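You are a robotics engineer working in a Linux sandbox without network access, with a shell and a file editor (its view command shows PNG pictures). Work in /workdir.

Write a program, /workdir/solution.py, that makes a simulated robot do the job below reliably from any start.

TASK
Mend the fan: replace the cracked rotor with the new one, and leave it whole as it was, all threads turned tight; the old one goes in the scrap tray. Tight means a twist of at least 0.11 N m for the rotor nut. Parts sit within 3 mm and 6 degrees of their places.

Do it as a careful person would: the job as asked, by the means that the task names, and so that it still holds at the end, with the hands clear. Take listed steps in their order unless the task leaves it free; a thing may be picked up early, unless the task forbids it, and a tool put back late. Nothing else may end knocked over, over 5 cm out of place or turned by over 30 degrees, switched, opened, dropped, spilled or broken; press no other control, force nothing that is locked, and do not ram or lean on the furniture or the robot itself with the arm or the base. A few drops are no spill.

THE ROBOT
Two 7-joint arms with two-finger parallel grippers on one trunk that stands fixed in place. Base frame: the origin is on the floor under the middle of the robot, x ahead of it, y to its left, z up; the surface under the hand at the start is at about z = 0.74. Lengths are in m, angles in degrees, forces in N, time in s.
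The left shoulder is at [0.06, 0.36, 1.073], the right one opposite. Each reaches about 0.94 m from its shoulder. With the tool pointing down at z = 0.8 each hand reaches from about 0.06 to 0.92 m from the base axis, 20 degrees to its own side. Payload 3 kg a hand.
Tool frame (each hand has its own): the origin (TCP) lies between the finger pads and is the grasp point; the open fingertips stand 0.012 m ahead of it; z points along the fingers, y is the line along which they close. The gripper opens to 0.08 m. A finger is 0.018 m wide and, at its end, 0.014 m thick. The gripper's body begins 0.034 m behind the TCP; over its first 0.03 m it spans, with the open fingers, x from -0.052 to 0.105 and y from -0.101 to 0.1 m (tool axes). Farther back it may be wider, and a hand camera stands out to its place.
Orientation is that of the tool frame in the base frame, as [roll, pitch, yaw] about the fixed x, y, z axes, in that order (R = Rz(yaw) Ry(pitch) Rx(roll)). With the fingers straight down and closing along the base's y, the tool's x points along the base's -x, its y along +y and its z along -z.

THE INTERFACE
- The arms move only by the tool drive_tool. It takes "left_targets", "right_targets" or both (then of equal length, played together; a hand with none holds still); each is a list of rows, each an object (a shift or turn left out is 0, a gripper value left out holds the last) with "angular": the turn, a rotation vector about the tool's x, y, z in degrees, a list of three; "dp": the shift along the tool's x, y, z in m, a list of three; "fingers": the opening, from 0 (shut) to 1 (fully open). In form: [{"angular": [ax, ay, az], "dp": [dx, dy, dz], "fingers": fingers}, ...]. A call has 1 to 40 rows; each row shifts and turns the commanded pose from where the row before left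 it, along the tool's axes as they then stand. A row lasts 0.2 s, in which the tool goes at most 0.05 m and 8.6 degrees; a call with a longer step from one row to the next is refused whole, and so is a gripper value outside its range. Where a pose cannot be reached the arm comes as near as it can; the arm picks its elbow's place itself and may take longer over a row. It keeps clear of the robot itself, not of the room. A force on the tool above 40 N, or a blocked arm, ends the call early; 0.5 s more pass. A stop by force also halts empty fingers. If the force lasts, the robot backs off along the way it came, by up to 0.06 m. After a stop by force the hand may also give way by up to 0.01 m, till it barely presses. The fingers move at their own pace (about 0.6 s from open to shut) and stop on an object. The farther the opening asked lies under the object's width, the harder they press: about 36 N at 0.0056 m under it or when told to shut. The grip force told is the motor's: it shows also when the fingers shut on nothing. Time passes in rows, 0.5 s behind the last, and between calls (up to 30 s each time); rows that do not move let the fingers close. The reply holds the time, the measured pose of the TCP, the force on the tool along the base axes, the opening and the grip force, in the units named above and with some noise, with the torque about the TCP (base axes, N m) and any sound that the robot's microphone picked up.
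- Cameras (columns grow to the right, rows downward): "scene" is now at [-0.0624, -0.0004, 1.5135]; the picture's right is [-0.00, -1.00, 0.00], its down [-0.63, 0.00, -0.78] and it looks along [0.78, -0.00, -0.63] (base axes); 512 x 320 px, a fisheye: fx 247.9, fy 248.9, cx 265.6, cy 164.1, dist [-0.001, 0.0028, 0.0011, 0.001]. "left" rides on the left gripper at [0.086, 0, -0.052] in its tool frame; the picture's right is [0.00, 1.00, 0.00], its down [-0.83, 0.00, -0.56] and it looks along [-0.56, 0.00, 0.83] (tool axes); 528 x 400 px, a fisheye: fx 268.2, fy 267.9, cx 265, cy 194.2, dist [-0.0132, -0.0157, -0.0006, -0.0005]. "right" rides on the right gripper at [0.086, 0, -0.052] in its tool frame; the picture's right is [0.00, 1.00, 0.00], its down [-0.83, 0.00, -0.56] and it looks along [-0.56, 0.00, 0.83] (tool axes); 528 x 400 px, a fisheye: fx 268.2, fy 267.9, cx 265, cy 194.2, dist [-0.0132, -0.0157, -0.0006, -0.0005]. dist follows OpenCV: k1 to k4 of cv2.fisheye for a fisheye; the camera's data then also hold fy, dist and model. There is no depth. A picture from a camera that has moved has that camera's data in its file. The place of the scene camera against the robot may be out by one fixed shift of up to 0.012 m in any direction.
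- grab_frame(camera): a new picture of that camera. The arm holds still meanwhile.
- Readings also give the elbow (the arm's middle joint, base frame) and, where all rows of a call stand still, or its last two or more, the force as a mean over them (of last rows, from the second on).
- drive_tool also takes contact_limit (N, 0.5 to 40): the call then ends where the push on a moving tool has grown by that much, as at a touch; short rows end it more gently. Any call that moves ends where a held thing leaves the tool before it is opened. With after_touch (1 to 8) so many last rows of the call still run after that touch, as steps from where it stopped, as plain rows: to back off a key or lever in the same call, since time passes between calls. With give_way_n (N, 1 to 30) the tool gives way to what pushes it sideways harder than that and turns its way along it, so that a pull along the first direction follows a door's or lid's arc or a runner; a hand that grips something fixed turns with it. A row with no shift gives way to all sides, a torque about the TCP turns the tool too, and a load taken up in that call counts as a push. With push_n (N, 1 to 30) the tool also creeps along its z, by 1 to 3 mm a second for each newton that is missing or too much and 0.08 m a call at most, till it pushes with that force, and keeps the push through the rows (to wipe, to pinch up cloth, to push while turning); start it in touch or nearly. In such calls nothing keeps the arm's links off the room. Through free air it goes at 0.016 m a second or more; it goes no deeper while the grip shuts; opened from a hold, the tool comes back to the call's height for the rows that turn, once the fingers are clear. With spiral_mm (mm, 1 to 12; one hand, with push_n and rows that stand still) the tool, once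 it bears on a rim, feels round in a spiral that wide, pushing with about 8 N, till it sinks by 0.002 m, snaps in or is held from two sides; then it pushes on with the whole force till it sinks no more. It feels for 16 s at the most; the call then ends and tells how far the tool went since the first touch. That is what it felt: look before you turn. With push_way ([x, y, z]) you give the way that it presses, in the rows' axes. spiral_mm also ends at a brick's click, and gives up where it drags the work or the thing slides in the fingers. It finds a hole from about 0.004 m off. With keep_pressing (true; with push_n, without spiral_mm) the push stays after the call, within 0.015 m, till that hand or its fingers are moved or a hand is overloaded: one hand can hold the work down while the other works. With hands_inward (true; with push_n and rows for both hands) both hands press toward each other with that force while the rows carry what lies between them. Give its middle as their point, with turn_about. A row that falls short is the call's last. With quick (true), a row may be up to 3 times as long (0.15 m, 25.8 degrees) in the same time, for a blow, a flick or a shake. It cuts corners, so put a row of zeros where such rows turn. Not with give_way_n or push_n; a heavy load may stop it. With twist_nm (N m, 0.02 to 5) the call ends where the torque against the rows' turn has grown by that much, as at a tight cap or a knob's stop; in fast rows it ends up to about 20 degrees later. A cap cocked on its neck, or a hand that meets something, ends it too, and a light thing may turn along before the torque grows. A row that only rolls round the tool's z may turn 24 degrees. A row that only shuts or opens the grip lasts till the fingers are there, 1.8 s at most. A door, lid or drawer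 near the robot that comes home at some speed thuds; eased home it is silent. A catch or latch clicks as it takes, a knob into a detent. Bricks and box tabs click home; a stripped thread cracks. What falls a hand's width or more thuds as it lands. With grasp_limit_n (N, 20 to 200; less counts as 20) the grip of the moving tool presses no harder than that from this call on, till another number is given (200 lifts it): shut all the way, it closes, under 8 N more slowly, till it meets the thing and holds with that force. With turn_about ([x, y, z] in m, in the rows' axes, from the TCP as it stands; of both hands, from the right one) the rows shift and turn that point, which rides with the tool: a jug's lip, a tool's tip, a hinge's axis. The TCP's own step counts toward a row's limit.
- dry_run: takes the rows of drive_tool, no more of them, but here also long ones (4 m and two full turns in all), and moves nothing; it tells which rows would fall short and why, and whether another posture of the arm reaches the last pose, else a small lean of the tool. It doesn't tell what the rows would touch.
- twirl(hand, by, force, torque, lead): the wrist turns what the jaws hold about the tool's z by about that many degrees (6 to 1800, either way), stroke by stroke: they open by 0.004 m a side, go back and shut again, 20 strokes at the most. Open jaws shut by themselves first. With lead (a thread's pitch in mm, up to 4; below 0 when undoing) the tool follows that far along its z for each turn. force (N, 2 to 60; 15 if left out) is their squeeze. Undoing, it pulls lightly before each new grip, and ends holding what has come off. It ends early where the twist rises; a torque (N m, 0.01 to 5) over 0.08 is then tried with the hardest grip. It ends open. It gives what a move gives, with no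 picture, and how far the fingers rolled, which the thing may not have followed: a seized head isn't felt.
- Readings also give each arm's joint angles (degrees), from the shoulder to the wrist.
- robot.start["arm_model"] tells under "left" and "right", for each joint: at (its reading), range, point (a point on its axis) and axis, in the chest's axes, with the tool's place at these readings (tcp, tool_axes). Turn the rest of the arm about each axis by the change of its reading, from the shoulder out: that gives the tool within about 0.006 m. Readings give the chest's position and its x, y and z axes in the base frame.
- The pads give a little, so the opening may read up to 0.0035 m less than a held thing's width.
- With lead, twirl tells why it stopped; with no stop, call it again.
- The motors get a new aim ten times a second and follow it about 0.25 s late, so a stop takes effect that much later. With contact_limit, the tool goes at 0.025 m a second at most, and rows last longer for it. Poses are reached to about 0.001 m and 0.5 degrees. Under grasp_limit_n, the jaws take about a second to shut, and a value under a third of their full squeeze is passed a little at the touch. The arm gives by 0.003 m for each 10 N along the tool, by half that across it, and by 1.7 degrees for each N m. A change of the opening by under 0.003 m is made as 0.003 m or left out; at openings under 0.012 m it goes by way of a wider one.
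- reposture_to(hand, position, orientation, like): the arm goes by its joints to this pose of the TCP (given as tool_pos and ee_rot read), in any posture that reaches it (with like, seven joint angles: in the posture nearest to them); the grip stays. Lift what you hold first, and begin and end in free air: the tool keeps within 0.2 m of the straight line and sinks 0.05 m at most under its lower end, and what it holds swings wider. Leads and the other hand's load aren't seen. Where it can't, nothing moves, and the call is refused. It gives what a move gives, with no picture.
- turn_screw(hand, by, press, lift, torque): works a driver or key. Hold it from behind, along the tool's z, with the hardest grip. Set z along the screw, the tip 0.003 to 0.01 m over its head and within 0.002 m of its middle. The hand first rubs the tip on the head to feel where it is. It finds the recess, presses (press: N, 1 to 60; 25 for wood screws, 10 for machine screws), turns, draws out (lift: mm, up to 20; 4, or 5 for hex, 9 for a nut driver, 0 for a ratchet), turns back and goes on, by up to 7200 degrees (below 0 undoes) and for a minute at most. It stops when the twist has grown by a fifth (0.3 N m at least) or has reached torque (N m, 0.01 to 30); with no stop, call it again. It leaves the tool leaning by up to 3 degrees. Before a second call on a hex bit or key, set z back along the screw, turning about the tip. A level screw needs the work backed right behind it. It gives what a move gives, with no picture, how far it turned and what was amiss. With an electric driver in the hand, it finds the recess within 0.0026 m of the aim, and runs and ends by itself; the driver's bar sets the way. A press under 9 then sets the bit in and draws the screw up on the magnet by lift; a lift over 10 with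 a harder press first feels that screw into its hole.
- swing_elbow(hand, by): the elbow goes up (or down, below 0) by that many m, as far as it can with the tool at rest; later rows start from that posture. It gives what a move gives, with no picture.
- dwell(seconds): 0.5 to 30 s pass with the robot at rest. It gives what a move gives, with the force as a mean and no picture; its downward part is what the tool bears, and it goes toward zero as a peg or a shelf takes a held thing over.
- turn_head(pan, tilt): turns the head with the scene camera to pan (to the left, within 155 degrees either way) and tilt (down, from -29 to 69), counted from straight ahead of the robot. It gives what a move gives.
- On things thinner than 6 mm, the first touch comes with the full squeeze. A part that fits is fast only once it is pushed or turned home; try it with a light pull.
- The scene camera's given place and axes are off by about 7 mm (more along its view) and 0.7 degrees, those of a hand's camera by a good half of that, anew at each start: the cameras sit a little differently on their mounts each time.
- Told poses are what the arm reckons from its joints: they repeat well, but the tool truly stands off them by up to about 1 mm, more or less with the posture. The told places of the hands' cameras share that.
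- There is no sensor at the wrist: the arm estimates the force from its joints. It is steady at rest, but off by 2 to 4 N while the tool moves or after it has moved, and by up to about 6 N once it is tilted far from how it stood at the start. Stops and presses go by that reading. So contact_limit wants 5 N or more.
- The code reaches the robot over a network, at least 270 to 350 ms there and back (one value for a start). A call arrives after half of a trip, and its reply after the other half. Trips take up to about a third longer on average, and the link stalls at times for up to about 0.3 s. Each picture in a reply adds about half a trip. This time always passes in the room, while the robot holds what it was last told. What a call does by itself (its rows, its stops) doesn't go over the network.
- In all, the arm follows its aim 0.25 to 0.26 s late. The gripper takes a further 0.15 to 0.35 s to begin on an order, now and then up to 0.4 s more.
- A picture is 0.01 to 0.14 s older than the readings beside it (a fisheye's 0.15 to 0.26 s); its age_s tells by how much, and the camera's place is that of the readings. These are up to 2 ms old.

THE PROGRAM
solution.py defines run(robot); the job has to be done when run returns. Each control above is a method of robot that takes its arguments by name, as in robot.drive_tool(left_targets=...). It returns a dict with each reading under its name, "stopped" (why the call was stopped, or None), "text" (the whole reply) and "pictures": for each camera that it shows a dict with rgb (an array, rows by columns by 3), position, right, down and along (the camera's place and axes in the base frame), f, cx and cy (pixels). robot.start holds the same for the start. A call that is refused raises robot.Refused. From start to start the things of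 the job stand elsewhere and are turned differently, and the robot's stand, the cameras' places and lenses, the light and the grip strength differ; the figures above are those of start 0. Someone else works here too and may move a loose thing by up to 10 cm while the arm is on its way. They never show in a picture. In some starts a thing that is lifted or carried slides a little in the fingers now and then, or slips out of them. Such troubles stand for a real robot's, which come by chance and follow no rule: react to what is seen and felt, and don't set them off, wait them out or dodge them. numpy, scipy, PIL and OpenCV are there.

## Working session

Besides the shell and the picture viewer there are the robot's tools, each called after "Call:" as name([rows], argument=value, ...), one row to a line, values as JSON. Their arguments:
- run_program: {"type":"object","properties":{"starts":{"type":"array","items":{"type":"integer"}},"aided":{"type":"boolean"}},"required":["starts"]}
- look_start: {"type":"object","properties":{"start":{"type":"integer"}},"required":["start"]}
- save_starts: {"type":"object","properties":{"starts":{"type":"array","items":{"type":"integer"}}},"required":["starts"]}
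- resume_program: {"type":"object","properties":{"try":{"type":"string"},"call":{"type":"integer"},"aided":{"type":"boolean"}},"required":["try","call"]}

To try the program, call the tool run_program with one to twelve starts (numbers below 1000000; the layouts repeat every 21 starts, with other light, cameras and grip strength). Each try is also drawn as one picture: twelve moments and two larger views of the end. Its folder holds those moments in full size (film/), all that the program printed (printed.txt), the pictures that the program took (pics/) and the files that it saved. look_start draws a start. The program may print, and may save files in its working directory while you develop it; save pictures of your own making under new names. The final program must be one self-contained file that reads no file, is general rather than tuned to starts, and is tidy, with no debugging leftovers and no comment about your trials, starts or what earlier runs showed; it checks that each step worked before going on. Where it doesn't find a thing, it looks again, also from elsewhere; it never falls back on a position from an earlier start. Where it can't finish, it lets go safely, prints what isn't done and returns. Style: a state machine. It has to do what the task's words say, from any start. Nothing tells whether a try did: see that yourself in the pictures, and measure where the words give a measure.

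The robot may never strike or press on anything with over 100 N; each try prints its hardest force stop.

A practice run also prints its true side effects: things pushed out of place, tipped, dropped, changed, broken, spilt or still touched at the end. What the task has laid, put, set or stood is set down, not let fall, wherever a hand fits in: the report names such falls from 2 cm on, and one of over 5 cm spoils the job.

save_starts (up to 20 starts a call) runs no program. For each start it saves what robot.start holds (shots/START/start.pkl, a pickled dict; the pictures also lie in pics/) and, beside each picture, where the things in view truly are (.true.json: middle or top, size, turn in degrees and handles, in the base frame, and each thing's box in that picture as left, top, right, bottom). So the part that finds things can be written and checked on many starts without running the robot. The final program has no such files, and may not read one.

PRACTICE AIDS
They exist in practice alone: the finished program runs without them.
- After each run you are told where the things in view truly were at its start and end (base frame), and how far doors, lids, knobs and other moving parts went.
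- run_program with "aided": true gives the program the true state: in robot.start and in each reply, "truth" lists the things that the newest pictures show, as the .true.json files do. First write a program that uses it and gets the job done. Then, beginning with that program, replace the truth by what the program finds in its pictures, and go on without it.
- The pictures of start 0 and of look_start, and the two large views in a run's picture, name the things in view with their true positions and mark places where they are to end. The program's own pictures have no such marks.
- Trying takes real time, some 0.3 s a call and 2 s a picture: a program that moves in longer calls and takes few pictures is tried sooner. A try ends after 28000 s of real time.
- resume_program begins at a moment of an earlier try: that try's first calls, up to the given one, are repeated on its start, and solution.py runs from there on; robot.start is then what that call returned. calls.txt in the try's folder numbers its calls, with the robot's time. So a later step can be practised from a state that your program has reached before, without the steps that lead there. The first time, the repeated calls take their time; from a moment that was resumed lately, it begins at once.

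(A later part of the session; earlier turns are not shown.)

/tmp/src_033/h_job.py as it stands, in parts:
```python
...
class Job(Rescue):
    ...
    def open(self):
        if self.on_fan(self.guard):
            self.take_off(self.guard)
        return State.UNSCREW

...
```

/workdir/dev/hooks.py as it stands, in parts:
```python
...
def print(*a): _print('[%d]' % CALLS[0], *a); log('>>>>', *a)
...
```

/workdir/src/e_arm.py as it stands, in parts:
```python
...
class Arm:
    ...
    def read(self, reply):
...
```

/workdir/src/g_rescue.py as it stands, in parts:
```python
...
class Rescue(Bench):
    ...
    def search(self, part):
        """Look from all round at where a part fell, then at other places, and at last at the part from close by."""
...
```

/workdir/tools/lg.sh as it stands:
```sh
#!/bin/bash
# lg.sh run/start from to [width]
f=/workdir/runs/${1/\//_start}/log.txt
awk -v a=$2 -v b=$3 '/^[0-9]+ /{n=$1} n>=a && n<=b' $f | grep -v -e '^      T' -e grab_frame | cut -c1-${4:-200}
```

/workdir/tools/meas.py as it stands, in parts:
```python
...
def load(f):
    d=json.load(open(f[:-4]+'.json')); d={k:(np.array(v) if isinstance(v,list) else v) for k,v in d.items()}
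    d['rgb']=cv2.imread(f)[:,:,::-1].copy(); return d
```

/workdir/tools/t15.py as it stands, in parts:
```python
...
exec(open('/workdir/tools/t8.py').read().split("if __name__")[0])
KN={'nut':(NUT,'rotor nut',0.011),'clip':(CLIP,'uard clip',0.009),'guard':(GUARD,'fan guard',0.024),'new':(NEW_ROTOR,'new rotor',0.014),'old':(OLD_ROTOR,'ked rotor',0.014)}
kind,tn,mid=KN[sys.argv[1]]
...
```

```bash
cd /workdir && for d in runs/0*; do [ -f $d/printed.txt ] || continue; n=$(grep -c 'slipped' $d/printed.txt); k=$(grep -c DROP $d/printed.txt); if [ $n -gt $k ]; then echo "$(basename $d) drops=$k: $(grep slipped $d/printed.txt | sed 's/.*While trying to \(.\{14\}\).*: the \(.*\) slipped.*/\2(\1)/' | tr '\n' ' ') => $(tail -1 $d/printed.txt | cut -c1-24) $(grep -c 'is lost' $d/printed.txt) lost"; fi; done; ls -d runs/02[1-9]* runs/03* | wc -l
```

```text
019_start5 drops=0: guard(lift the guard) cracked rotor(take the crack)  => [207] Not done: take the 0 lost
020_start32 drops=0: clip(press the clip) clip(press the clip)  => [597] The fan is mended  0 lost
020_start34 drops=0: guard(lift the guard)  => [372] The fan is mended  0 lost
020_start36 drops=0: guard(put the guard ) clip(press the clip)  => [453] The fan is mended  0 lost
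021_start111 drops=0: guard(lift the guard)  => [415] The fan is mended  0 lost
022_start0 drops=0: guard(lift the guard)  => [263] Not done: lift the 0 lost
022_start10 drops=1: clip(pull the clips) clip(pull the clips) guard(put the guard )  => [445] Not done: put the  0 lost
022_start11 drops=1: new rotor(bring the new ) new rotor(bring the new ) clip(press the clip) clip(press the clip)  => [521] The fan is mended  0 lost
022_start8 drops=1: new rotor(bring the new ) new rotor(put the new ro) new rotor(put the new ro) new rotor(put the new ro)  => [516] The fan is mended  0 lost
025_start118 drops=0: clip(press the clip)  => Not done: press the clip 0 lost
027_start0 drops=0: clip(pull the clips)  => [477] The fan is mended  0 lost
027_start11 drops=0: nut(take the nut o)  => [548] Not done: press th 0 lost
027_start15 drops=0: clip(pull the clips)  => [365] The fan is mended  0 lost
027_start8 drops=0: guard(lift the guard)  => [402] The fan is mended  0 lost
028_start5 drops=1: new rotor(put the new ro) clip(press the clip)  => [415] The fan is mended  0 lost
028_start8 drops=1: new rotor(put the new ro) new rotor(put the new ro)  => [696] Not done: put the  6 lost
030_start125 drops=0: new rotor(bring the new )  => The fan is mended and th 0 lost
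030_start132 drops=0: clip(press the clip) clip(press the clip)  => The fan is mended and th 0 lost
032_start135 drops=0: nut(turn the nut o) nut(turn the nut o) guard(put the guard )  => The fan is mended and th 0 lost
032_start143 drops=0: guard(lift the guard)  => Not done: press the clip 7 lost
032_start144 drops=0: clip(pull the clips) guard(put the guard )  => The fan is mended and th 0 lost
036_start147 drops=0: clip(pull the clips) clip(pull the clips) clip(pull the clips) guard(pull the clips)  => Not done: pull the clips 0 lost
039_start11 drops=1: guard(put the guard ) clip(press the clip)  => [536] Not done: press th 0 lost
039_start34 drops=0: clip(pull the clips)  => [738] Not done: pull the 6 lost
039_start36 drops=0: clip(pull the clips)  => [880] Not done: pull the 7 lost
131
```

View /workdir/runs/039_start34/film.png

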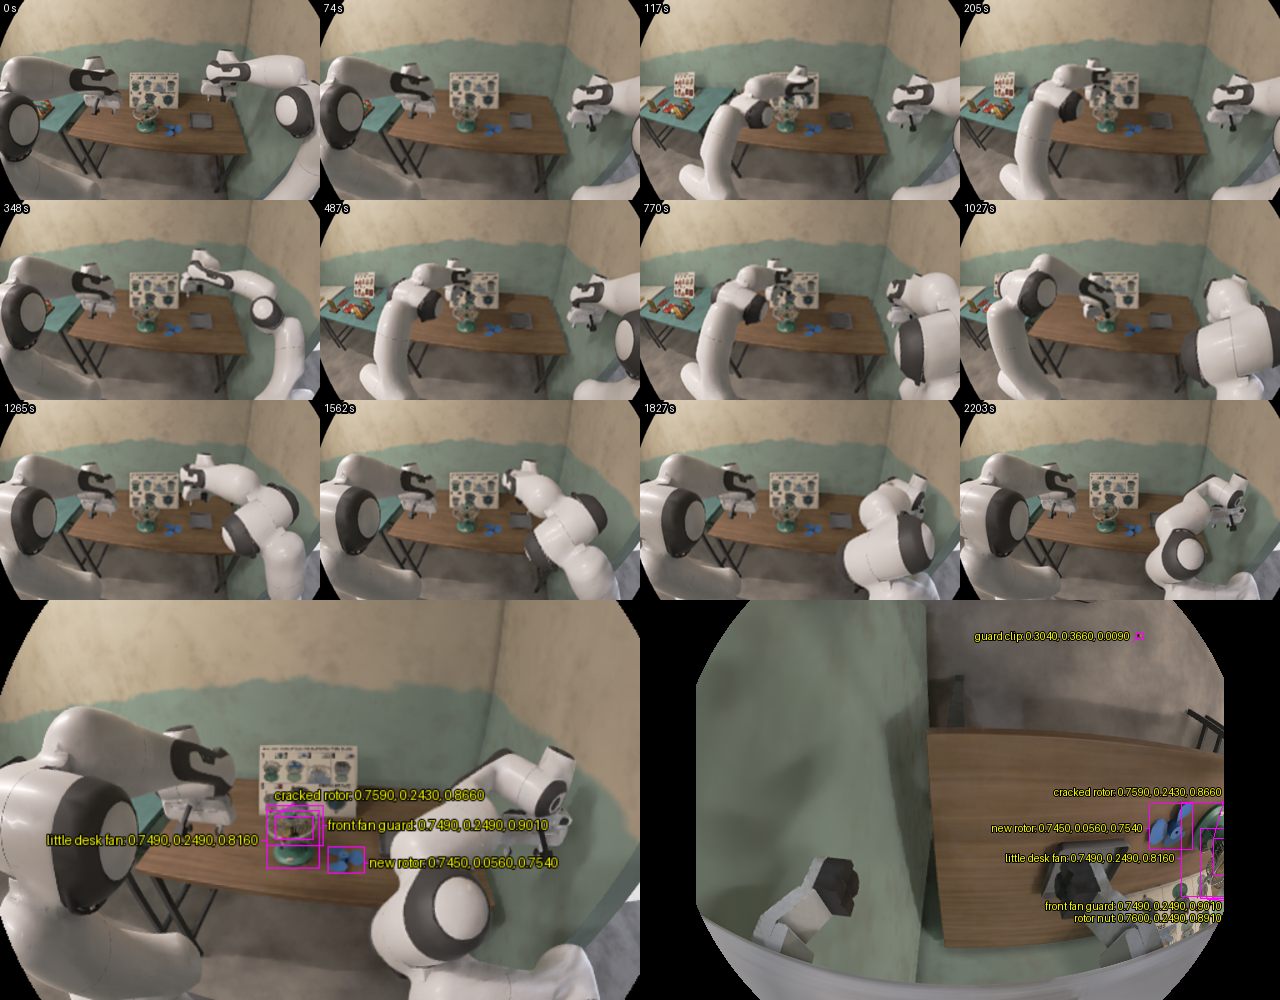

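```bash
cd /workdir && cat > /tmp/q.py <<'E'
import glob,re,numpy as np
for f in sorted(glob.glob('runs/0*/log.txt')):
    L=open(f).read().split('\n')
    for i,l in enumerate(L):
        m=re.search(r'>>>> While.*the (clip|nut) slipped',l)
        if not m: continue
        staged=any('DROP' in x for x in L[max(0,i-8):i])
        prev=[x for x in L[max(0,i-8):i] if re.match(r'\d+ [\d.]+ L ',x)]
        if not prev: continue
        p=np.array(eval(prev[-1].split()[4])); where=prev[-1].split()[3]
        nxt=[x for x in L[i+1:i+400] if 'search '+m[1] in x or 'is lost' in x][:1]
        q=re.search(r'\[([^\]]*)\] yaw \S+ tilt (\S+)',nxt[0]) if nxt else None
        print(f[5:-8],m[1],'staged' if staged else 'NATURAL',where,p.round(2),('moved %.2f tilt %s z %s'%(np.hypot(*(np.array(q[1].split(),float)-p)[:2]),q[2],q[1].split()[2])) if q else 'lost')
E
python3 /tmp/q.py
```

```text
020_start32 clip NATURAL thread_on.travel.move [0.76 0.21 0.98] moved 0.11 tilt 166.2 z 0.7555
020_start32 clip NATURAL recover.stand_up.feel [0.7  0.41 0.78] moved 0.04 tilt 87.9 z 0.7467
020_start36 clip NATURAL obtain.pick.move [0.71 0.5  0.78] moved 0.00 tilt 175.1 z 0.756
022_start1 nut staged travel.move.jaws [0.76 0.14 0.98] lost
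022_start10 clip NATURAL travel.move.move [0.66 0.41 0.91] moved 0.01 tilt 0.6 z 0.7392
022_start10 clip NATURAL travel.move.move [0.7  0.37 0.93] moved 0.10 tilt 89.2 z 0.7469
022_start11 clip staged travel.move.jaws [0.77 0.21 0.98] moved 0.01 tilt 3.7 z 0.9085
022_start11 clip NATURAL travel.move.move [0.72 0.39 0.98] moved 0.11 tilt 89.6 z 0.7473
022_start12 clip staged travel.move.jaws [0.76 0.01 0.96] moved 0.00 tilt 0.7 z 0.8814
022_start2 nut staged travel.move.jaws [0.68 0.18 0.98] moved 0.00 tilt 2.2 z 0.8775
022_start3 nut staged travel.move.jaws [0.69 0.26 0.98] moved 0.00 tilt 0.5 z 0.7396
022_start5 nut staged travel.move.jaws [0.7  0.25 0.98] moved 0.45 tilt 70.1 z 0.7741
024_start1 nut staged travel.move.jaws [0.76 0.15 0.98] moved 0.01 tilt 1.5 z 0.8461
024_start11 nut staged travel.move.jaws [0.77 0.25 0.98] moved 0.10 tilt 85.8 z 0.7534
024_start12 clip staged travel.move.jaws [0.71 0.19 0.98] lost
024_start2 clip staged travel.move.jaws [0.76 0.02 0.93] moved 0.00 tilt 0.4 z 0.8817
024_start3 nut staged travel.move.jaws [0.71 0.1  0.94] moved 0.00 tilt 0.7 z 0.8875
024_start5 nut staged travel.move.jaws [0.7  0.25 0.98] moved 0.02 tilt 88.6 z 0.8557
027_start0 clip NATURAL set_down.travel.move [0.72 0.41 0.98] moved 0.11 tilt 90.1 z 0.7477
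027_start11 nut NATURAL set_down.travel.move [0.66 0.39 0.92] moved 0.01 tilt 179.4 z 0.7611
027_start15 clip NATURAL park.set_down.feel [0.72 0.51 0.77] moved 0.01 tilt 0.5 z 0.7396
028_start15 clip staged travel.move.jaws [0.76 0.3  0.98] moved 0.00 tilt 2.2 z 0.7398
028_start2 clip staged travel.move.jaws [0.7  0.23 0.98] moved 0.00 tilt 1.1 z 0.7403
028_start4 nut staged travel.move.jaws [0.7  0.36 0.98] moved 0.05 tilt 178.5 z 0.7608
028_start5 clip staged travel.move.jaws [0.7  0.32 0.98] moved 0.00 tilt 1.9 z 0.7398
028_start7 nut staged travel.move.jaws [0.7  0.31 0.98] moved 0.00 tilt 4.7 z 0.7402
039_start0 clip staged travel.move.jaws [0.76 0.45 0.98] moved 0.00 tilt 0.1 z 0.7395
039_start11 clip NATURAL travel.move.move [0.77 0.54 0.98] moved 0.10 tilt 90.3 z 0.7481
039_start13 clip staged travel.move.jaws [0.76 0.5  0.98] moved 0.00 tilt 2.4 z 0.7396
039_start15 clip staged travel.move.jaws [0.75 0.55 0.98] moved 0.00 tilt 2.3 z 0.7394
039_start22 clip staged travel.move.jaws [0.78 0.5  0.98] moved 0.03 tilt 179.6 z 0.7575
039_start25 nut staged travel.move.jaws [0.74 0.37 0.98] moved 0.00 tilt 0.8 z 0.7397
039_start3 clip staged travel.move.jaws [0.77 0.34 0.98] moved 0.00 tilt 1.0 z 0.74
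039_start34 clip NATURAL travel.move.move [0.74 0.65 0.97] lost
039_start36 clip NATURAL travel.move.move [0.74 0.42 0.98] lost
039_start4 clip staged travel.move.jaws [0.74 0.43 0.98] moved 0.00 tilt 0.6 z 0.7392
```

```bash
cd /workdir && for a in "039/11 330 509" "039/22 62 175"; do echo "== $a"; bash tools/lg.sh $a 170 | grep -v -e 'o 0.08 ' -e 'spot fan' -e 'o 0.079' | sed 's/Mz [-0-9.]* //' | head -75; done
```

```text
== 039/11 330 509
      search clip [0.7418 0.6384 0.7481] yaw -117.5 tilt 90.3 [-0.1006  0.9949 -0.0058] q 1.00
373 1283.6 L travel.move.move [0.7404,0.6451,0.7887] [-179.9,30.3,95.7] [-0.3,1.7,-0.5] o 0.027 g 0.1 
374 1287.7 L stand_up.stretch_to.feel [0.7404,0.6478,0.7571] [-179.9,30.3,95.7] [-0.7,1.7,-0.9] o 0.027 g 0.1 
375 1289.1 L stand_up.grasp.jaws [0.7404,0.6476,0.7572] [-179.9,30.3,95.7] [-0.7,1.6,-1.0] o 0.0146 g 41.8 
376 1292.6 L recover.stand_up.feel [0.7402,0.6481,0.8073] [-179.9,30.3,95.7] [-1.0,2.2,-2.2] o 0.0146 g 42.4 
      hold clip [-2.4 -0.  13. ] d [ 1.  -0.   0.5] [-0.  -0.2 -0.1] [0.741  0.6395 0.7973] yaw -117.4 tilt 90.6 q 0.55
378 1302.8 L travel.move.move [0.7525,0.592,0.9658] [-179.1,-40.3,-27.6] [0.3,0.6,-0.8] o 0.0146 g 41.8 
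379 1307.6 L travel.move.move [0.7532,0.5938,0.7887] [-179.0,-40.3,-27.6] [-1.0,1.6,-0.5] o 0.0146 g 42.0 
      hold clip [-1.8 -0.  12.5] d [ 0.7 -0.  -0.5] [-0.  -0.3 -0. ] [0.7593 0.5909 0.778 ] yaw 119.9 tilt 20.3 q 0.55
381 1310.5 L park.set_down.feel [0.7532,0.5943,0.7605] [-179.6,-40.5,-27.3] [-1.1,0.6,-1.8] o 0.0146 g 42.0 
382 1312.7 L set_down.sink.feel [0.7531,0.5943,0.7553] [-179.6,-40.5,-27.3] [-2.1,1.0,-0.4] o 0.0146 g 41.9 TOUCH
383 1314.2 L set_down.release.jaws [0.7533,0.5942,0.7553] [-179.6,-40.5,-27.3] [-2.0,0.8,-0.4] o 0.0266 g 0.1 
384 1315.4 L release.move.move [0.7531,0.5939,0.7849] [-179.6,-40.5,-27.3] [-0.2,-0.3,-1.4] o 0.0266 g 0.0 
      search clip [0.7672 0.5807 0.7467] yaw 172.4 tilt 86.1 [-0.8696  0.4891  0.0682] q 1.00
404 1395.5 L travel.move.move [0.7594,0.5862,0.8309] [179.8,26.1,150.4] [-1.5,1.2,-0.3] o 0.027 g 0.1 
405 1397.6 L travel.move.move [0.7592,0.5863,0.7923] [179.8,26.1,150.4] [-1.7,1.0,0.2] o 0.027 g 0.0 
406 1402.1 L stand_up.stretch_to.feel [0.7588,0.5872,0.7575] [179.8,26.1,150.4] [-0.2,0.6,-1.1] o 0.027 g 0.0 
407 1403.8 L stand_up.grasp.jaws [0.7586,0.5873,0.7573] [179.8,26.1,150.4] [-0.4,0.8,-1.4] o 0.0147 g 41.5 
408 1407.4 L recover.stand_up.feel [0.7581,0.5874,0.8084] [179.8,26.1,150.4] [-1.3,0.7,-1.3] o 0.0146 g 41.5 
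      hold clip [-5.4 -0.  16.1] d [-0.5 -0.1  1.9] [-0.   0.5 -2.2] [0.7685 0.5815 0.7963] yaw 175.2 tilt 85.5 q 1.00
410 1417.4 L travel.move.move [0.7509,0.5948,0.9376] [-176.9,-49.6,-25.9] [-0.6,1.8,-1.5] o 0.0146 g 42.1 
411 1421.7 L travel.move.move [0.7517,0.5948,0.7929] [-176.9,-49.5,-25.9] [-0.2,2.2,-0.9] o 0.0146 g 42.0 
      hold clip [-5.4  0.  16.5] d [0.1 0.1 0.3] [0.  0.2 1.2] [0.7602 0.5916 0.7781] yaw -0.8 tilt 9.7 q 0.91
413 1424.5 L park.set_down.feel [0.7521,0.5948,0.766] [-178.0,-49.4,-24.6] [-0.5,1.5,-2.0] o 0.0146 g 42.1 
414 1427.7 L set_down.sink.feel [0.7519,0.5955,0.7552] [-178.0,-49.3,-24.6] [-0.1,1.4,-1.5] o 0.0146 g 42.1 TOUCH
415 1429.1 L set_down.release.jaws [0.7519,0.5955,0.7552] [-178.0,-49.4,-24.6] [0.1,1.3,-1.3] o 0.0266 g 0.2 
416 1430.3 L release.move.move [0.7517,0.5955,0.7847] [-178.0,-49.3,-24.6] [-0.2,1.3,-2.0] o 0.0266 g 0.1 
      search clip [0.7578 0.5938 0.7394] yaw -67.7 tilt 0.6 [-0.0054  0.0092  0.9999] q 1.00
==== STATE CLIP
      spot clip True [0.758  0.5946 0.74  ] yaw -67.8 tilt 0.0 q 1.00
440 1519.5 L travel.move.move [0.7577,0.5946,0.8011] [179.9,5.7,-157.6] [0.1,1.6,-0.9] o 0.0374 g 0.1 
      spot clip True [0.757  0.5932 0.74  ] yaw -0.2 tilt 0.0 q 1.00
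442 1521.9 L pick.settle.feel [0.7572,0.5932,0.7809] [179.9,5.7,-157.6] [0.0,2.5,0.2] o 0.0374 g 0.0 
443 1523.8 L pick.sink.feel [0.7566,0.593,0.7601] [179.9,5.7,-157.6] [-1.2,1.7,1.1] o 0.0374 g 0.1 
444 1525.2 L pick.grasp.jaws [0.7567,0.5929,0.7604] [179.9,5.7,-157.6] [-0.9,1.8,1.0] o 0.0146 g 42.4 
      hold clip [ 2.5 -0.3 20.3] d [ 0.9 -0.3  0. ] [-0.  -0.   0.2] [0.7563 0.5924 0.7399] yaw -0.4 tilt 0.0 q 0.92
446 1527.4 L pick.move.move [0.7573,0.5933,0.7809] [179.8,5.7,-157.6] [-0.7,1.6,-1.1] o 0.0146 g 42.2 
447 1533.2 L travel.move.move [0.8092,0.0628,0.9455] [-179.9,5.7,137.0] [-0.4,1.7,0.1] o 0.0146 g 41.8 
      hold clip [ 2.5 -0.3 20.3] d [-0.   0.1 -0.1] [ 0.   0.1 -0.1] [0.8086 0.0629 0.9251] yaw -65.8 tilt 0.2 q 1.00
449 1535.8 L thread_on.settle.feel [0.8092,0.0627,0.9184] [-179.9,5.7,137.0] [-1.5,2.2,-1.1] o 0.0146 g 41.7 
450 1536.8 L thread_on.settle.feel [0.8082,0.0626,0.9188] [-179.9,5.7,137.0] [-0.5,0.9,-0.7] o 0.0146 g 42.0 
451 1539.1 L thread_on.sink.feel [0.8081,0.062,0.9114] [-179.9,5.7,137.0] [-0.6,1.7,-0.4] o 0.0146 g 42.2 TOUCH
452 1540.1 L sink.move.move [0.8082,0.0619,0.9118] [-179.9,5.7,137.0] [-0.7,1.5,-0.5] o 0.0146 g 42.1 
453 1541.8 L thread_on.sink.feel [0.8082,0.0617,0.9115] [-179.9,5.7,137.0] [0.6,1.9,-0.3] o 0.0146 g 42.0 TOUCH
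454 1545.0 L push_on.thread_on.seek [0.808,0.062,0.9044] [-180.0,6.0,137.0] [0.4,0.6,0.6] o 0.0146 g 42.4 the left tool went since the first touch: [-0.0005, 0.00
455 1546.4 L push_on.release.jaws [0.808,0.062,0.9044] [-180.0,6.0,137.0] [0.1,0.7,0.5] o 0.0256 g 0.0 
456 1547.7 L release.move.move [0.8081,0.0621,0.934] [-180.0,6.0,137.0] [-1.6,1.4,-0.9] o 0.0256 g 0.0 
      spot clip True [0.808  0.0624 0.881 ] yaw 0.1 tilt 0.0 q 1.00
459 1554.6 L travel.move.move [0.8116,0.0598,0.9214] [179.9,6.0,136.6] [-0.4,2.5,-1.2] o 0.0 g 33.3 
460 1557.2 L press_home.bear_down.feel [0.8118,0.0599,0.9131] [179.9,5.9,136.6] [0.1,2.5,-0.2] o 0.0 g 32.5 TOUCH
461 1558.6 L bear_down.move.move [0.8119,0.0598,0.9129] [179.8,6.0,136.6] [-1.2,2.6,4.9] o 0.0 g 32.4 
462 1560.0 L bear_down.move.move [0.8119,0.0597,0.9128] [179.8,6.1,136.6] [-2.0,3.3,9.9] o 0.0 g 32.4 
463 1561.5 L bear_down.move.move [0.8116,0.0593,0.9114] [179.7,6.2,136.6] [-4.3,1.7,15.3] o 0.0 g 32.6 heard: snap
464 1563.5 L press_home.move.move [0.8115,0.0601,0.9233] [179.9,6.0,136.6] [-0.8,0.6,-0.6] o 0.0 g 32.5 
      spot clip True [0.7805 0.5313 0.74  ] yaw -0.0 tilt 0.0 q 0.75
469 1576.6 L travel.move.move [0.781,0.5311,0.7999] [-179.9,-0.2,-165.1] [-1.6,2.4,-0.5] o 0.0372 g 0.0 
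      spot clip True [0.7801 0.531  0.74  ] yaw 0.4 tilt 0.0 q 1.00
471 1578.8 L pick.settle.feel [0.781,0.5311,0.7805] [-179.9,-0.2,-165.1] [-0.7,2.0,-0.4] o 0.0372 g 0.0 
472 1579.8 L pick.settle.feel [0.7807,0.531,0.7801] [-179.9,-0.2,-165.1] [-0.4,2.0,-0.2] o 0.0372 g 0.1 
473 1580.9 L pick.settle.feel [0.7795,0.531,0.7802] [-179.9,-0.2,-165.1] [-1.0,1.7,-0.6] o 0.0372 g 0.1 
474 1582.8 L pick.sink.feel [0.7793,0.5308,0.7598] [-179.9,-0.2,-165.1] [0.4,1.3,0.0] o 0.0372 g 0.0 
475 1584.4 L pick.grasp.jaws [0.7793,0.5307,0.7599] [-179.9,-0.2,-165.1] [0.1,1.2,0.1] o 0.0149 g 42.3 
      hold clip [-0.7 -0.2 19.9] d [ 0.2 -0.2 -0. ] [-0. -0. -0.] [0.78   0.5306 0.74  ] yaw 0.4 tilt 0.0 q 1.00
477 1586.7 L pick.move.move [0.7797,0.5311,0.7799] [-179.9,-0.2,-165.1] [-0.7,1.4,-1.6] o 0.0149 g 42.0 
478 1591.3 L travel.move.move [0.8088,0.233,0.9443] [180.0,0.0,-139.1] [-1.0,0.3,-0.3] o 0.0149 g 42.2 
      hold clip [-0.7 -0.4 20.2] d [ 0.  -0.2  0.4] [-0.1 -0.  -0. ] [0.8096 0.2332 0.9241] yaw 26.4 tilt 0.3 q 0.95
480 1593.9 L thread_on.settle.feel [0.8096,0.2328,0.9175] [-180.0,-0.1,-139.2] [0.2,1.0,0.1] o 0.0149 g 41.5 
481 1596.2 L thread_on.sink.feel [0.8094,0.233,0.9098] [180.0,-0.1,-139.1] [-0.8,1.5,-0.3] o 0.0149 g 41.9 TOUCH
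482 1597.4 L sink.move.move [0.8095,0.233,0.9099] [180.0,0.0,-139.1] [-0.8,1.6,-0.1] o 0.0149 g 42.1 
483 1598.9 L thread_on.sink.feel [0.8094,0.233,0.9098] [180.0,-0.1,-139.1] [-1.0,1.0,-0.2] o 0.0149 g 41.8 TOUCH
484 1602.0 L push_on.thread_on.seek [0.8092,0.2334,0.9016] [-179.8,0.2,-139.1] [-0.8,0.8,0.5] o 0.0149 g 41.8 the left tool went since the first touch: [-0.0001, 
485 1603.3 L push_on.release.jaws [0.8092,0.2334,0.9016] [-179.8,0.1,-139.1] [0.0,0.8,-1.1] o 0.0259 g 0.1 
486 1604.6 L release.move.move [0.8099,0.2332,0.9311] [-179.8,0.2,-139.1] [-0.8,0.5,-0.2] o 0.0259 g 0.1 
      spot clip True [0.8113 0.2336 0.881 ] yaw 0.3 tilt 0.0 q 1.00
489 1613.0 L travel.move.move [0.8117,0.2339,0.9208] [180.0,-0.1,-139.0] [-0.9,1.9,0.0] o 0.0 g 32.6 
== 039/22 62 175
      search clip [0.7902 0.4806 0.7575] yaw 15.6 tilt 179.6 [ 0.0066  0.0003 -1.    ] q 1.00
81 237.2 L travel.move.move [0.7913,0.4809,0.853] [-179.9,30.6,152.3] [1.1,-1.4,-0.1] o 0.0271 g 0.2 
82 239.6 L travel.move.move [0.7912,0.4804,0.7936] [-180.0,30.6,152.3] [2.0,-2.6,0.3] o 0.0271 g 0.0 
83 244.0 L stand_up.stretch_to.feel [0.7917,0.4806,0.7588] [-180.0,30.6,152.2] [0.0,-2.1,1.3] o 0.0271 g 0.0 
84 245.2 L stand_up.grasp.jaws [0.7917,0.4806,0.7586] [180.0,30.6,152.3] [0.1,-2.1,1.3] o 0.015 g 36.2 
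85 248.6 L recover.stand_up.feel [0.7908,0.4808,0.8073] [-179.9,30.6,152.3] [-0.1,-1.3,0.2] o 0.015 g 35.8 
      hold clip [ 2.4  0.1 -0.2] d [ 0.7  0.2 -0.5] [-0.   0.2  0.1] [0.789  0.4819 0.8062] yaw 36.3 tilt 179.8 q 0.76
87 260.9 L travel.move.move [0.78,0.5319,0.8967] [179.8,-39.8,-42.7] [1.4,-2.9,0.5] o 0.015 g 36.0 
88 264.3 L travel.move.move [0.7805,0.5323,0.7876] [179.8,-39.8,-42.8] [1.4,-1.3,-0.3] o 0.015 g 35.7 
      hold clip [ 1.8  0.1 -0.9] d [-0.5 -0.1 -0.7] [ 0.   0.  -0.3] [0.7811 0.5317 0.7895] yaw 119.9 tilt 109.8 q 0.96
90 266.9 L park.set_down.feel [0.7811,0.532,0.7604] [179.8,-39.8,-42.8] [0.2,-2.1,2.7] o 0.015 g 36.4 
91 269.3 L set_down.sink.feel [0.7815,0.5323,0.7551] [179.8,-39.7,-42.8] [0.7,-3.5,2.2] o 0.015 g 36.1 TOUCH
92 270.3 L sink.move.move [0.7839,0.5342,0.7552] [179.8,-39.7,-42.8] [0.6,-2.3,1.5] o 0.015 g 36.4 
93 271.8 L set_down.sink.feel [0.7839,0.5343,0.7552] [179.8,-39.7,-42.8] [0.7,-2.5,1.2] o 0.015 g 36.1 TOUCH
94 273.2 L set_down.release.jaws [0.7839,0.5342,0.7552] [179.8,-39.8,-42.8] [0.6,-2.4,1.3] o 0.027 g 0.1 
95 274.4 L release.move.move [0.7841,0.5343,0.7844] [179.7,-39.7,-42.7] [1.8,-1.1,0.1] o 0.027 g 0.0 
      search clip [0.7813 0.5379 0.7474] yaw -145.6 tilt 89.8 [ 0.7448 -0.6672  0.0043] q 1.00
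115 353.2 L travel.move.move [0.7873,0.5318,0.8124] [-179.9,-17.4,138.1] [0.8,-1.2,-1.0] o 0.0268 g 0.2 
116 354.8 L travel.move.move [0.7881,0.5319,0.7927] [-179.8,-17.4,138.1] [-0.3,-0.7,0.2] o 0.0268 g 0.1 
117 359.3 L stand_up.stretch_to.feel [0.788,0.5319,0.7562] [-179.8,-17.4,138.1] [1.8,-2.0,-1.8] o 0.0268 g 0.1 
118 360.7 L stand_up.grasp.jaws [0.7879,0.5319,0.7562] [-179.9,-17.4,138.1] [1.8,-2.0,-1.7] o 0.015 g 35.8 
119 364.1 L recover.stand_up.feel [0.788,0.5324,0.8075] [-179.8,-17.4,138.1] [1.7,-1.4,0.3] o 0.015 g 35.9 
      hold clip [ 6.8  0.2 10.8] d [ 0.9  0.2 -0.3] [ 0.  -0.  -1.9] [0.7808 0.539  0.7992] yaw -143.2 tilt 89.7 q 1.00
121 375.6 L travel.move.move [0.7717,0.5233,0.7929] [-179.7,-17.8,41.7] [2.1,-1.9,1.0] o 0.015 g 36.3 
      hold clip [ 6.3 -0.1 11.7] d [-0.5 -0.2  0.9] [-0.   0.   2.7] [0.7787 0.5297 0.7837] yaw 116.9 tilt 90.2 q 1.00
123 378.2 L park.set_down.feel [0.7719,0.5224,0.7659] [179.6,-17.8,44.3] [3.3,-1.1,-1.1] o 0.015 g 36.1 
124 381.1 L set_down.sink.feel [0.7723,0.5224,0.756] [179.6,-17.8,44.2] [2.7,-1.9,0.3] o 0.015 g 36.4 TOUCH
125 382.5 L set_down.release.jaws [0.7724,0.5224,0.756] [179.6,-17.8,44.3] [2.7,-1.8,0.4] o 0.027 g 0.1 
126 383.7 L release.move.move [0.7721,0.5227,0.7859] [179.6,-17.8,44.2] [3.0,-1.9,-2.0] o 0.027 g 0.1 
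      search clip [0.7788 0.5292 0.7474] yaw -147.1 tilt 90.8 [-0.7193 -0.6946 -0.0148] q 1.00
146 461.2 L travel.move.move [0.7701,0.523,0.9182] [-179.9,18.7,-136.2] [1.7,-1.8,-0.4] o 0.0268 g 0.0 
147 465.0 L travel.move.move [0.7699,0.5221,0.7906] [-179.9,18.7,-136.3] [2.4,0.8,-1.9] o 0.0268 g 0.0 
148 469.4 L stand_up.stretch_to.feel [0.7709,0.5217,0.7567] [-179.9,18.7,-136.3] [2.9,-2.0,-0.5] o 0.0268 g 0.0 
149 470.8 L stand_up.grasp.jaws [0.7708,0.5217,0.7564] [-179.9,18.7,-136.3] [2.9,-2.0,-0.4] o 0.0149 g 36.5 
150 474.2 L recover.stand_up.feel [0.7702,0.5221,0.8053] [-179.9,18.6,-136.2] [1.8,-2.7,-2.3] o 0.0149 g 35.8 
      hold clip [-7.8  0.3 11.9] d [-0.3  0.2 -0.1] [0.  0.  3.6] [0.7781 0.53   0.7965] yaw -151.5 tilt 90.7 q 0.52
152 485.2 L travel.move.move [0.7763,0.5316,0.8309] [177.2,-42.1,-29.9] [-1.0,-2.6,0.2] o 0.0149 g 35.8 
153 487.2 L travel.move.move [0.7773,0.5315,0.7923] [177.3,-42.1,-30.0] [0.1,-2.9,0.5] o 0.0149 g 35.8 
      hold clip [-8.  -0.2 11.2] d [-0.3 -0.4 -0.7] [-0.   0.  -3.9] [0.7784 0.5304 0.7786] yaw -43.3 tilt 30.1 q 1.00
155 489.9 L park.set_down.feel [0.7772,0.5301,0.7638] [-179.3,-42.3,-34.7] [0.0,-2.6,2.0] o 0.0149 g 35.8 
156 492.4 L set_down.sink.feel [0.7772,0.5299,0.7572] [-179.3,-42.2,-34.7] [0.9,-2.5,2.2] o 0.0149 g 36.5 TOUCH
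157 493.6 L set_down.release.jaws [0.7773,0.5298,0.7571] [-179.3,-42.3,-34.7] [0.9,-2.5,2.3] o 0.0268 g 0.0 
158 494.8 L release.move.move [0.7766,0.53,0.7869] [-179.3,-42.2,-34.7] [0.7,-1.4,1.6] o 0.0268 g 0.2 
```

```bash
cd /workdir && awk '/^[0-9]+ /{n=$1} /^      T/ && n>=240 && n<=372 {s=""; k=split($0,a,";"); for(i=1;i<=k;i++) if(a[i]~/clip/) s=s a[i]; print n, s}' runs/039_start11/log.txt | sed 's/uard clip//g' | cut -c1-150 | awk 'NR<4 || $1>300'; bash tools/lg.sh 039/11 319 372 90 | cut -c1-75 | head -40
```

```text
241   [0.741,0.647,0.749] -60.0 0  [0.763,0.586,0.749] -11.0 0
245   [0.741,0.647,0.749] -60.0 0  [0.763,0.586,0.749] -11.0 0  [0.78,0.532,0.749] 16.0 0
252   [0.741,0.647,0.749] -60.0 0  [0.763,0.586,0.749] -11.0 0  [0.78,0.532,0.749] 16.0 0
305   [0.741,0.647,0.749] -60.0 0  [0.763,0.586,0.749] -11.0 0  [0.78,0.532,0.749] 16.0 0
307   [0.741,0.647,0.749] -60.0 0  [0.763,0.586,0.749] -11.0 0  [0.78,0.532,0.749] 16.0 0
309   [0.741,0.647,0.749] -60.0 0  [0.763,0.586,0.749] -11.0 0  [0.78,0.532,0.749] 16.0 0
311   [0.741,0.647,0.749] -60.0 0  [0.763,0.586,0.749] -11.0 0  [0.78,0.532,0.749] 16.0 0
315   [0.741,0.647,0.749] -60.0 0  [0.763,0.585,0.749] -11.0 0  [0.78,0.532,0.749] 16.0 0
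320   [0.741,0.647,0.749] -60.0 0  [1.056,0.557,0.748] -178.0 90  [0.78,0.532,0.749] 16.0 0
322   [0.741,0.647,0.749] -60.0 0  [1.056,0.557,0.748] -178.0 90  [0.78,0.532,0.749] 16.0 0
324   [0.741,0.647,0.749] -60.0 0  [1.056,0.557,0.748] -178.0 90  [0.78,0.532,0.749] 16.0 0
326   [0.741,0.647,0.749] -60.0 0  [1.056,0.557,0.748] -178.0 90  [0.78,0.532,0.749] 16.0 0
328   [0.741,0.647,0.749] -60.0 0  [1.056,0.557,0.748] -178.0 90  [0.78,0.532,0.749] 16.0 0
331   [0.741,0.647,0.749] -60.0 0  [1.056,0.557,0.748] -178.0 90  [0.78,0.532,0.749] 16.0 0
333   [0.741,0.647,0.749] -60.0 0  [1.056,0.557,0.748] -178.0 90  [0.78,0.532,0.749] 16.0 0
335   [0.741,0.647,0.749] -60.0 0  [0.78,0.532,0.749] 16.0 0
337   [0.741,0.647,0.749] -60.0 0  [0.78,0.532,0.749] 16.0 0
340   [0.741,0.647,0.749] -60.0 0  [1.056,0.557,0.748] -178.0 90  [0.78,0.532,0.749] 16.0 0
342   [0.741,0.647,0.749] -60.0 0  [1.056,0.557,0.748] -178.0 90  [0.78,0.532,0.749] 16.0 0
344   [0.741,0.647,0.749] -60.0 0  [1.056,0.557,0.748] -178.0 90  [0.78,0.532,0.749] 16.0 0
346   [0.741,0.647,0.749] -60.0 0  [0.78,0.532,0.749] 16.0 0
349   [0.741,0.647,0.749] -60.0 0  [1.056,0.557,0.748] -178.0 90  [0.78,0.532,0.749] 16.0 0
351   [0.741,0.647,0.749] -60.0 0  [1.056,0.557,0.748] -178.0 90  [0.78,0.532,0.749] 16.0 0
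353   [0.741,0.647,0.749] -60.0 0  [0.78,0.532,0.749] 16.0 0
355   [0.741,0.647,0.749] -60.0 0  [0.78,0.532,0.749] 16.0 0
357   [0.741,0.647,0.749] -60.0 0  [1.056,0.557,0.748] -178.0 90  [0.78,0.532,0.749] 16.0 0
359   [0.741,0.647,0.749] -60.0 0  [1.056,0.557,0.748] -178.0 90  [0.78,0.532,0.749] 16.0 0
361   [0.741,0.647,0.749] -60.0 0  [1.056,0.557,0.748] -178.0 90  [0.78,0.532,0.749] 16.0 0
363   [0.741,0.647,0.749] -60.0 0  [1.056,0.557,0.748] -178.0 90  [0.78,0.532,0.749] 16.0 0
366   [0.741,0.647,0.749] -60.0 0  [0.78,0.532,0.749] 16.0 0
368   [0.741,0.647,0.749] -60.0 0  [1.056,0.557,0.748] -178.0 90  [0.78,0.532,0.749] 16.0 0
370   [0.741,0.647,0.749] -60.0 0  [1.056,0.557,0.748] -178.0 90  [0.78,0.532,0.749] 16.0 0
372   [0.741,0.647,0.749] -60.0 0  [0.78,0.532,0.749] 16.0 0
319 1076.8 L travel.move.move [0.7351,0.1561,0.9992] [179.7,0.1,163.3] [-0.
      spot fan True [0.7598 0.1491 0.74  ] yaw -1.3 tilt 0.0 q 0.91
321 1082.0 L travel.move.move [0.7646,0.5116,1.0197] [179.8,0.2,-91.0] [0.4
323 1086.5 L travel.move.move [0.74,0.5344,1.0697] [179.7,-0.1,-176.2] [-1.
325 1090.8 L travel.move.move [0.7614,0.5609,1.0092] [180.0,0.1,99.2] [-1.3
327 1095.2 L travel.move.move [0.7895,0.5421,1.0387] [-179.8,-0.2,13.9] [0.
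329 1107.0 L travel.move.move [0.7798,0.5066,0.9109] [-179.8,0.2,-92.8] [-1
330 1110.9 L travel.move.move [0.7792,0.5062,0.7859] [-179.8,0.2,-92.8] [-0
332 1120.0 L travel.move.move [0.7651,0.5225,0.7851] [179.6,0.2,177.5] [0.0
334 1129.2 L travel.move.move [0.7805,0.5365,0.785] [180.0,-0.1,87.3] [-0.4
336 1138.0 L travel.move.move [0.7949,0.525,0.7844] [180.0,0.1,12.3] [0.3,1
338 1149.1 L travel.move.move [0.6612,0.5429,1.0196] [-179.9,-0.1,-85.6] [-
339 1150.2 L travel.move.move [0.6612,0.543,1.0195] [-179.9,-0.1,-85.6] [-0
341 1154.6 L travel.move.move [0.6341,0.5638,1.069] [179.7,0.2,-170.7] [-0.
343 1159.0 L travel.move.move [0.6525,0.5921,1.0089] [-179.9,-0.1,104.5] [-
345 1163.4 L travel.move.move [0.6825,0.5756,1.0382] [-179.7,-0.3,19.4] [-0
347 1175.2 L travel.move.move [0.769,0.514,0.9085] [179.9,0.0,-91.3] [-0.7,
348 1178.8 L travel.move.move [0.7692,0.515,0.789] [179.9,0.1,-91.3] [-1.9,
350 1187.8 L travel.move.move [0.7539,0.53,0.7895] [179.8,0.0,178.7] [-0.8,
352 1196.8 L travel.move.move [0.7697,0.5449,0.7902] [180.0,-0.1,88.6] [0.4
354 1205.5 L travel.move.move [0.7837,0.5331,0.7901] [-179.6,0.1,13.7] [-1.
356 1216.5 L travel.move.move [0.7539,0.3731,1.0189] [-179.9,0.3,-101.7] [-
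358 1221.0 L travel.move.move [0.7334,0.4011,1.0687] [179.7,0.2,173.1] [-0.
360 1225.3 L travel.move.move [0.7596,0.4224,1.0077] [-180.0,-0.4,88.1] [-1
362 1229.8 L travel.move.move [0.7838,0.3993,1.0376] [-179.9,-0.1,3.2] [-1.
364 1241.8 L travel.move.move [0.7403,0.6214,0.9393] [179.9,0.2,-83.1] [0.3
365 1246.0 L travel.move.move [0.7402,0.6222,0.7885] [179.9,0.2,-83.1] [-1.
367 1255.0 L travel.move.move [0.7232,0.6347,0.7881] [179.8,0.1,-172.9] [-0
369 1264.0 L travel.move.move [0.7366,0.6516,0.7883] [179.9,0.1,97.0] [-0.5
371 1272.5 L travel.move.move [0.7524,0.642,0.7876] [-179.7,-0.2,22.3] [0.1
      search clip [0.7418 0.6384 0.7481] yaw -117.5 tilt 90.3 [-0.1006  0.9
```

```bash
cd /workdir && python3 - <<'E'
import json
for n in (0,4,13,1,15):
    T={}
    for c in ('scene','left','right'):
        for t in json.load(open(f'shots/{n}/pics/000_{c}.true.json'))['things']: T.setdefault(t['name'],t)
    print(n,[ (k,t.get('centre'),t.get('size'),t.get('yaw'),t.get('tilt')) for k,t in T.items() if not any(w in k for w in ('clip','nut','guard','cracked','tray'))])
E
```

```text
0 [('new rotor', [0.751, -0.03, 0.754], [0.128, 0.136, 0.028], 89.0, 0), ('little desk fan', [0.699, 0.15, 0.816], [0.192, 0.197, 0.152], -90.0, 0)]
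4 [('new rotor', [0.896, 0.136, 0.754], [0.128, 0.136, 0.028], 177.0, 0), ('little desk fan', [0.699, 0.25, 0.816], [0.192, 0.197, 0.152], -90.0, 0)]
13 [('new rotor', [0.745, 0.056, 0.754], [0.128, 0.136, 0.028], -79.0, 0)]
1 [('new rotor', [0.775, -0.111, 0.754], [0.128, 0.136, 0.028], 13.0, 0), ('little desk fan', [0.749, 0.1, 0.816], [0.192, 0.197, 0.152], -90.0, 0)]
15 [('new rotor', [0.716, -0.016, 0.754], [0.128, 0.136, 0.028], 98.0, 0), ('little desk fan', [0.749, 0.2, 0.816], [0.192, 0.197, 0.152], -90.0, 0)]
```

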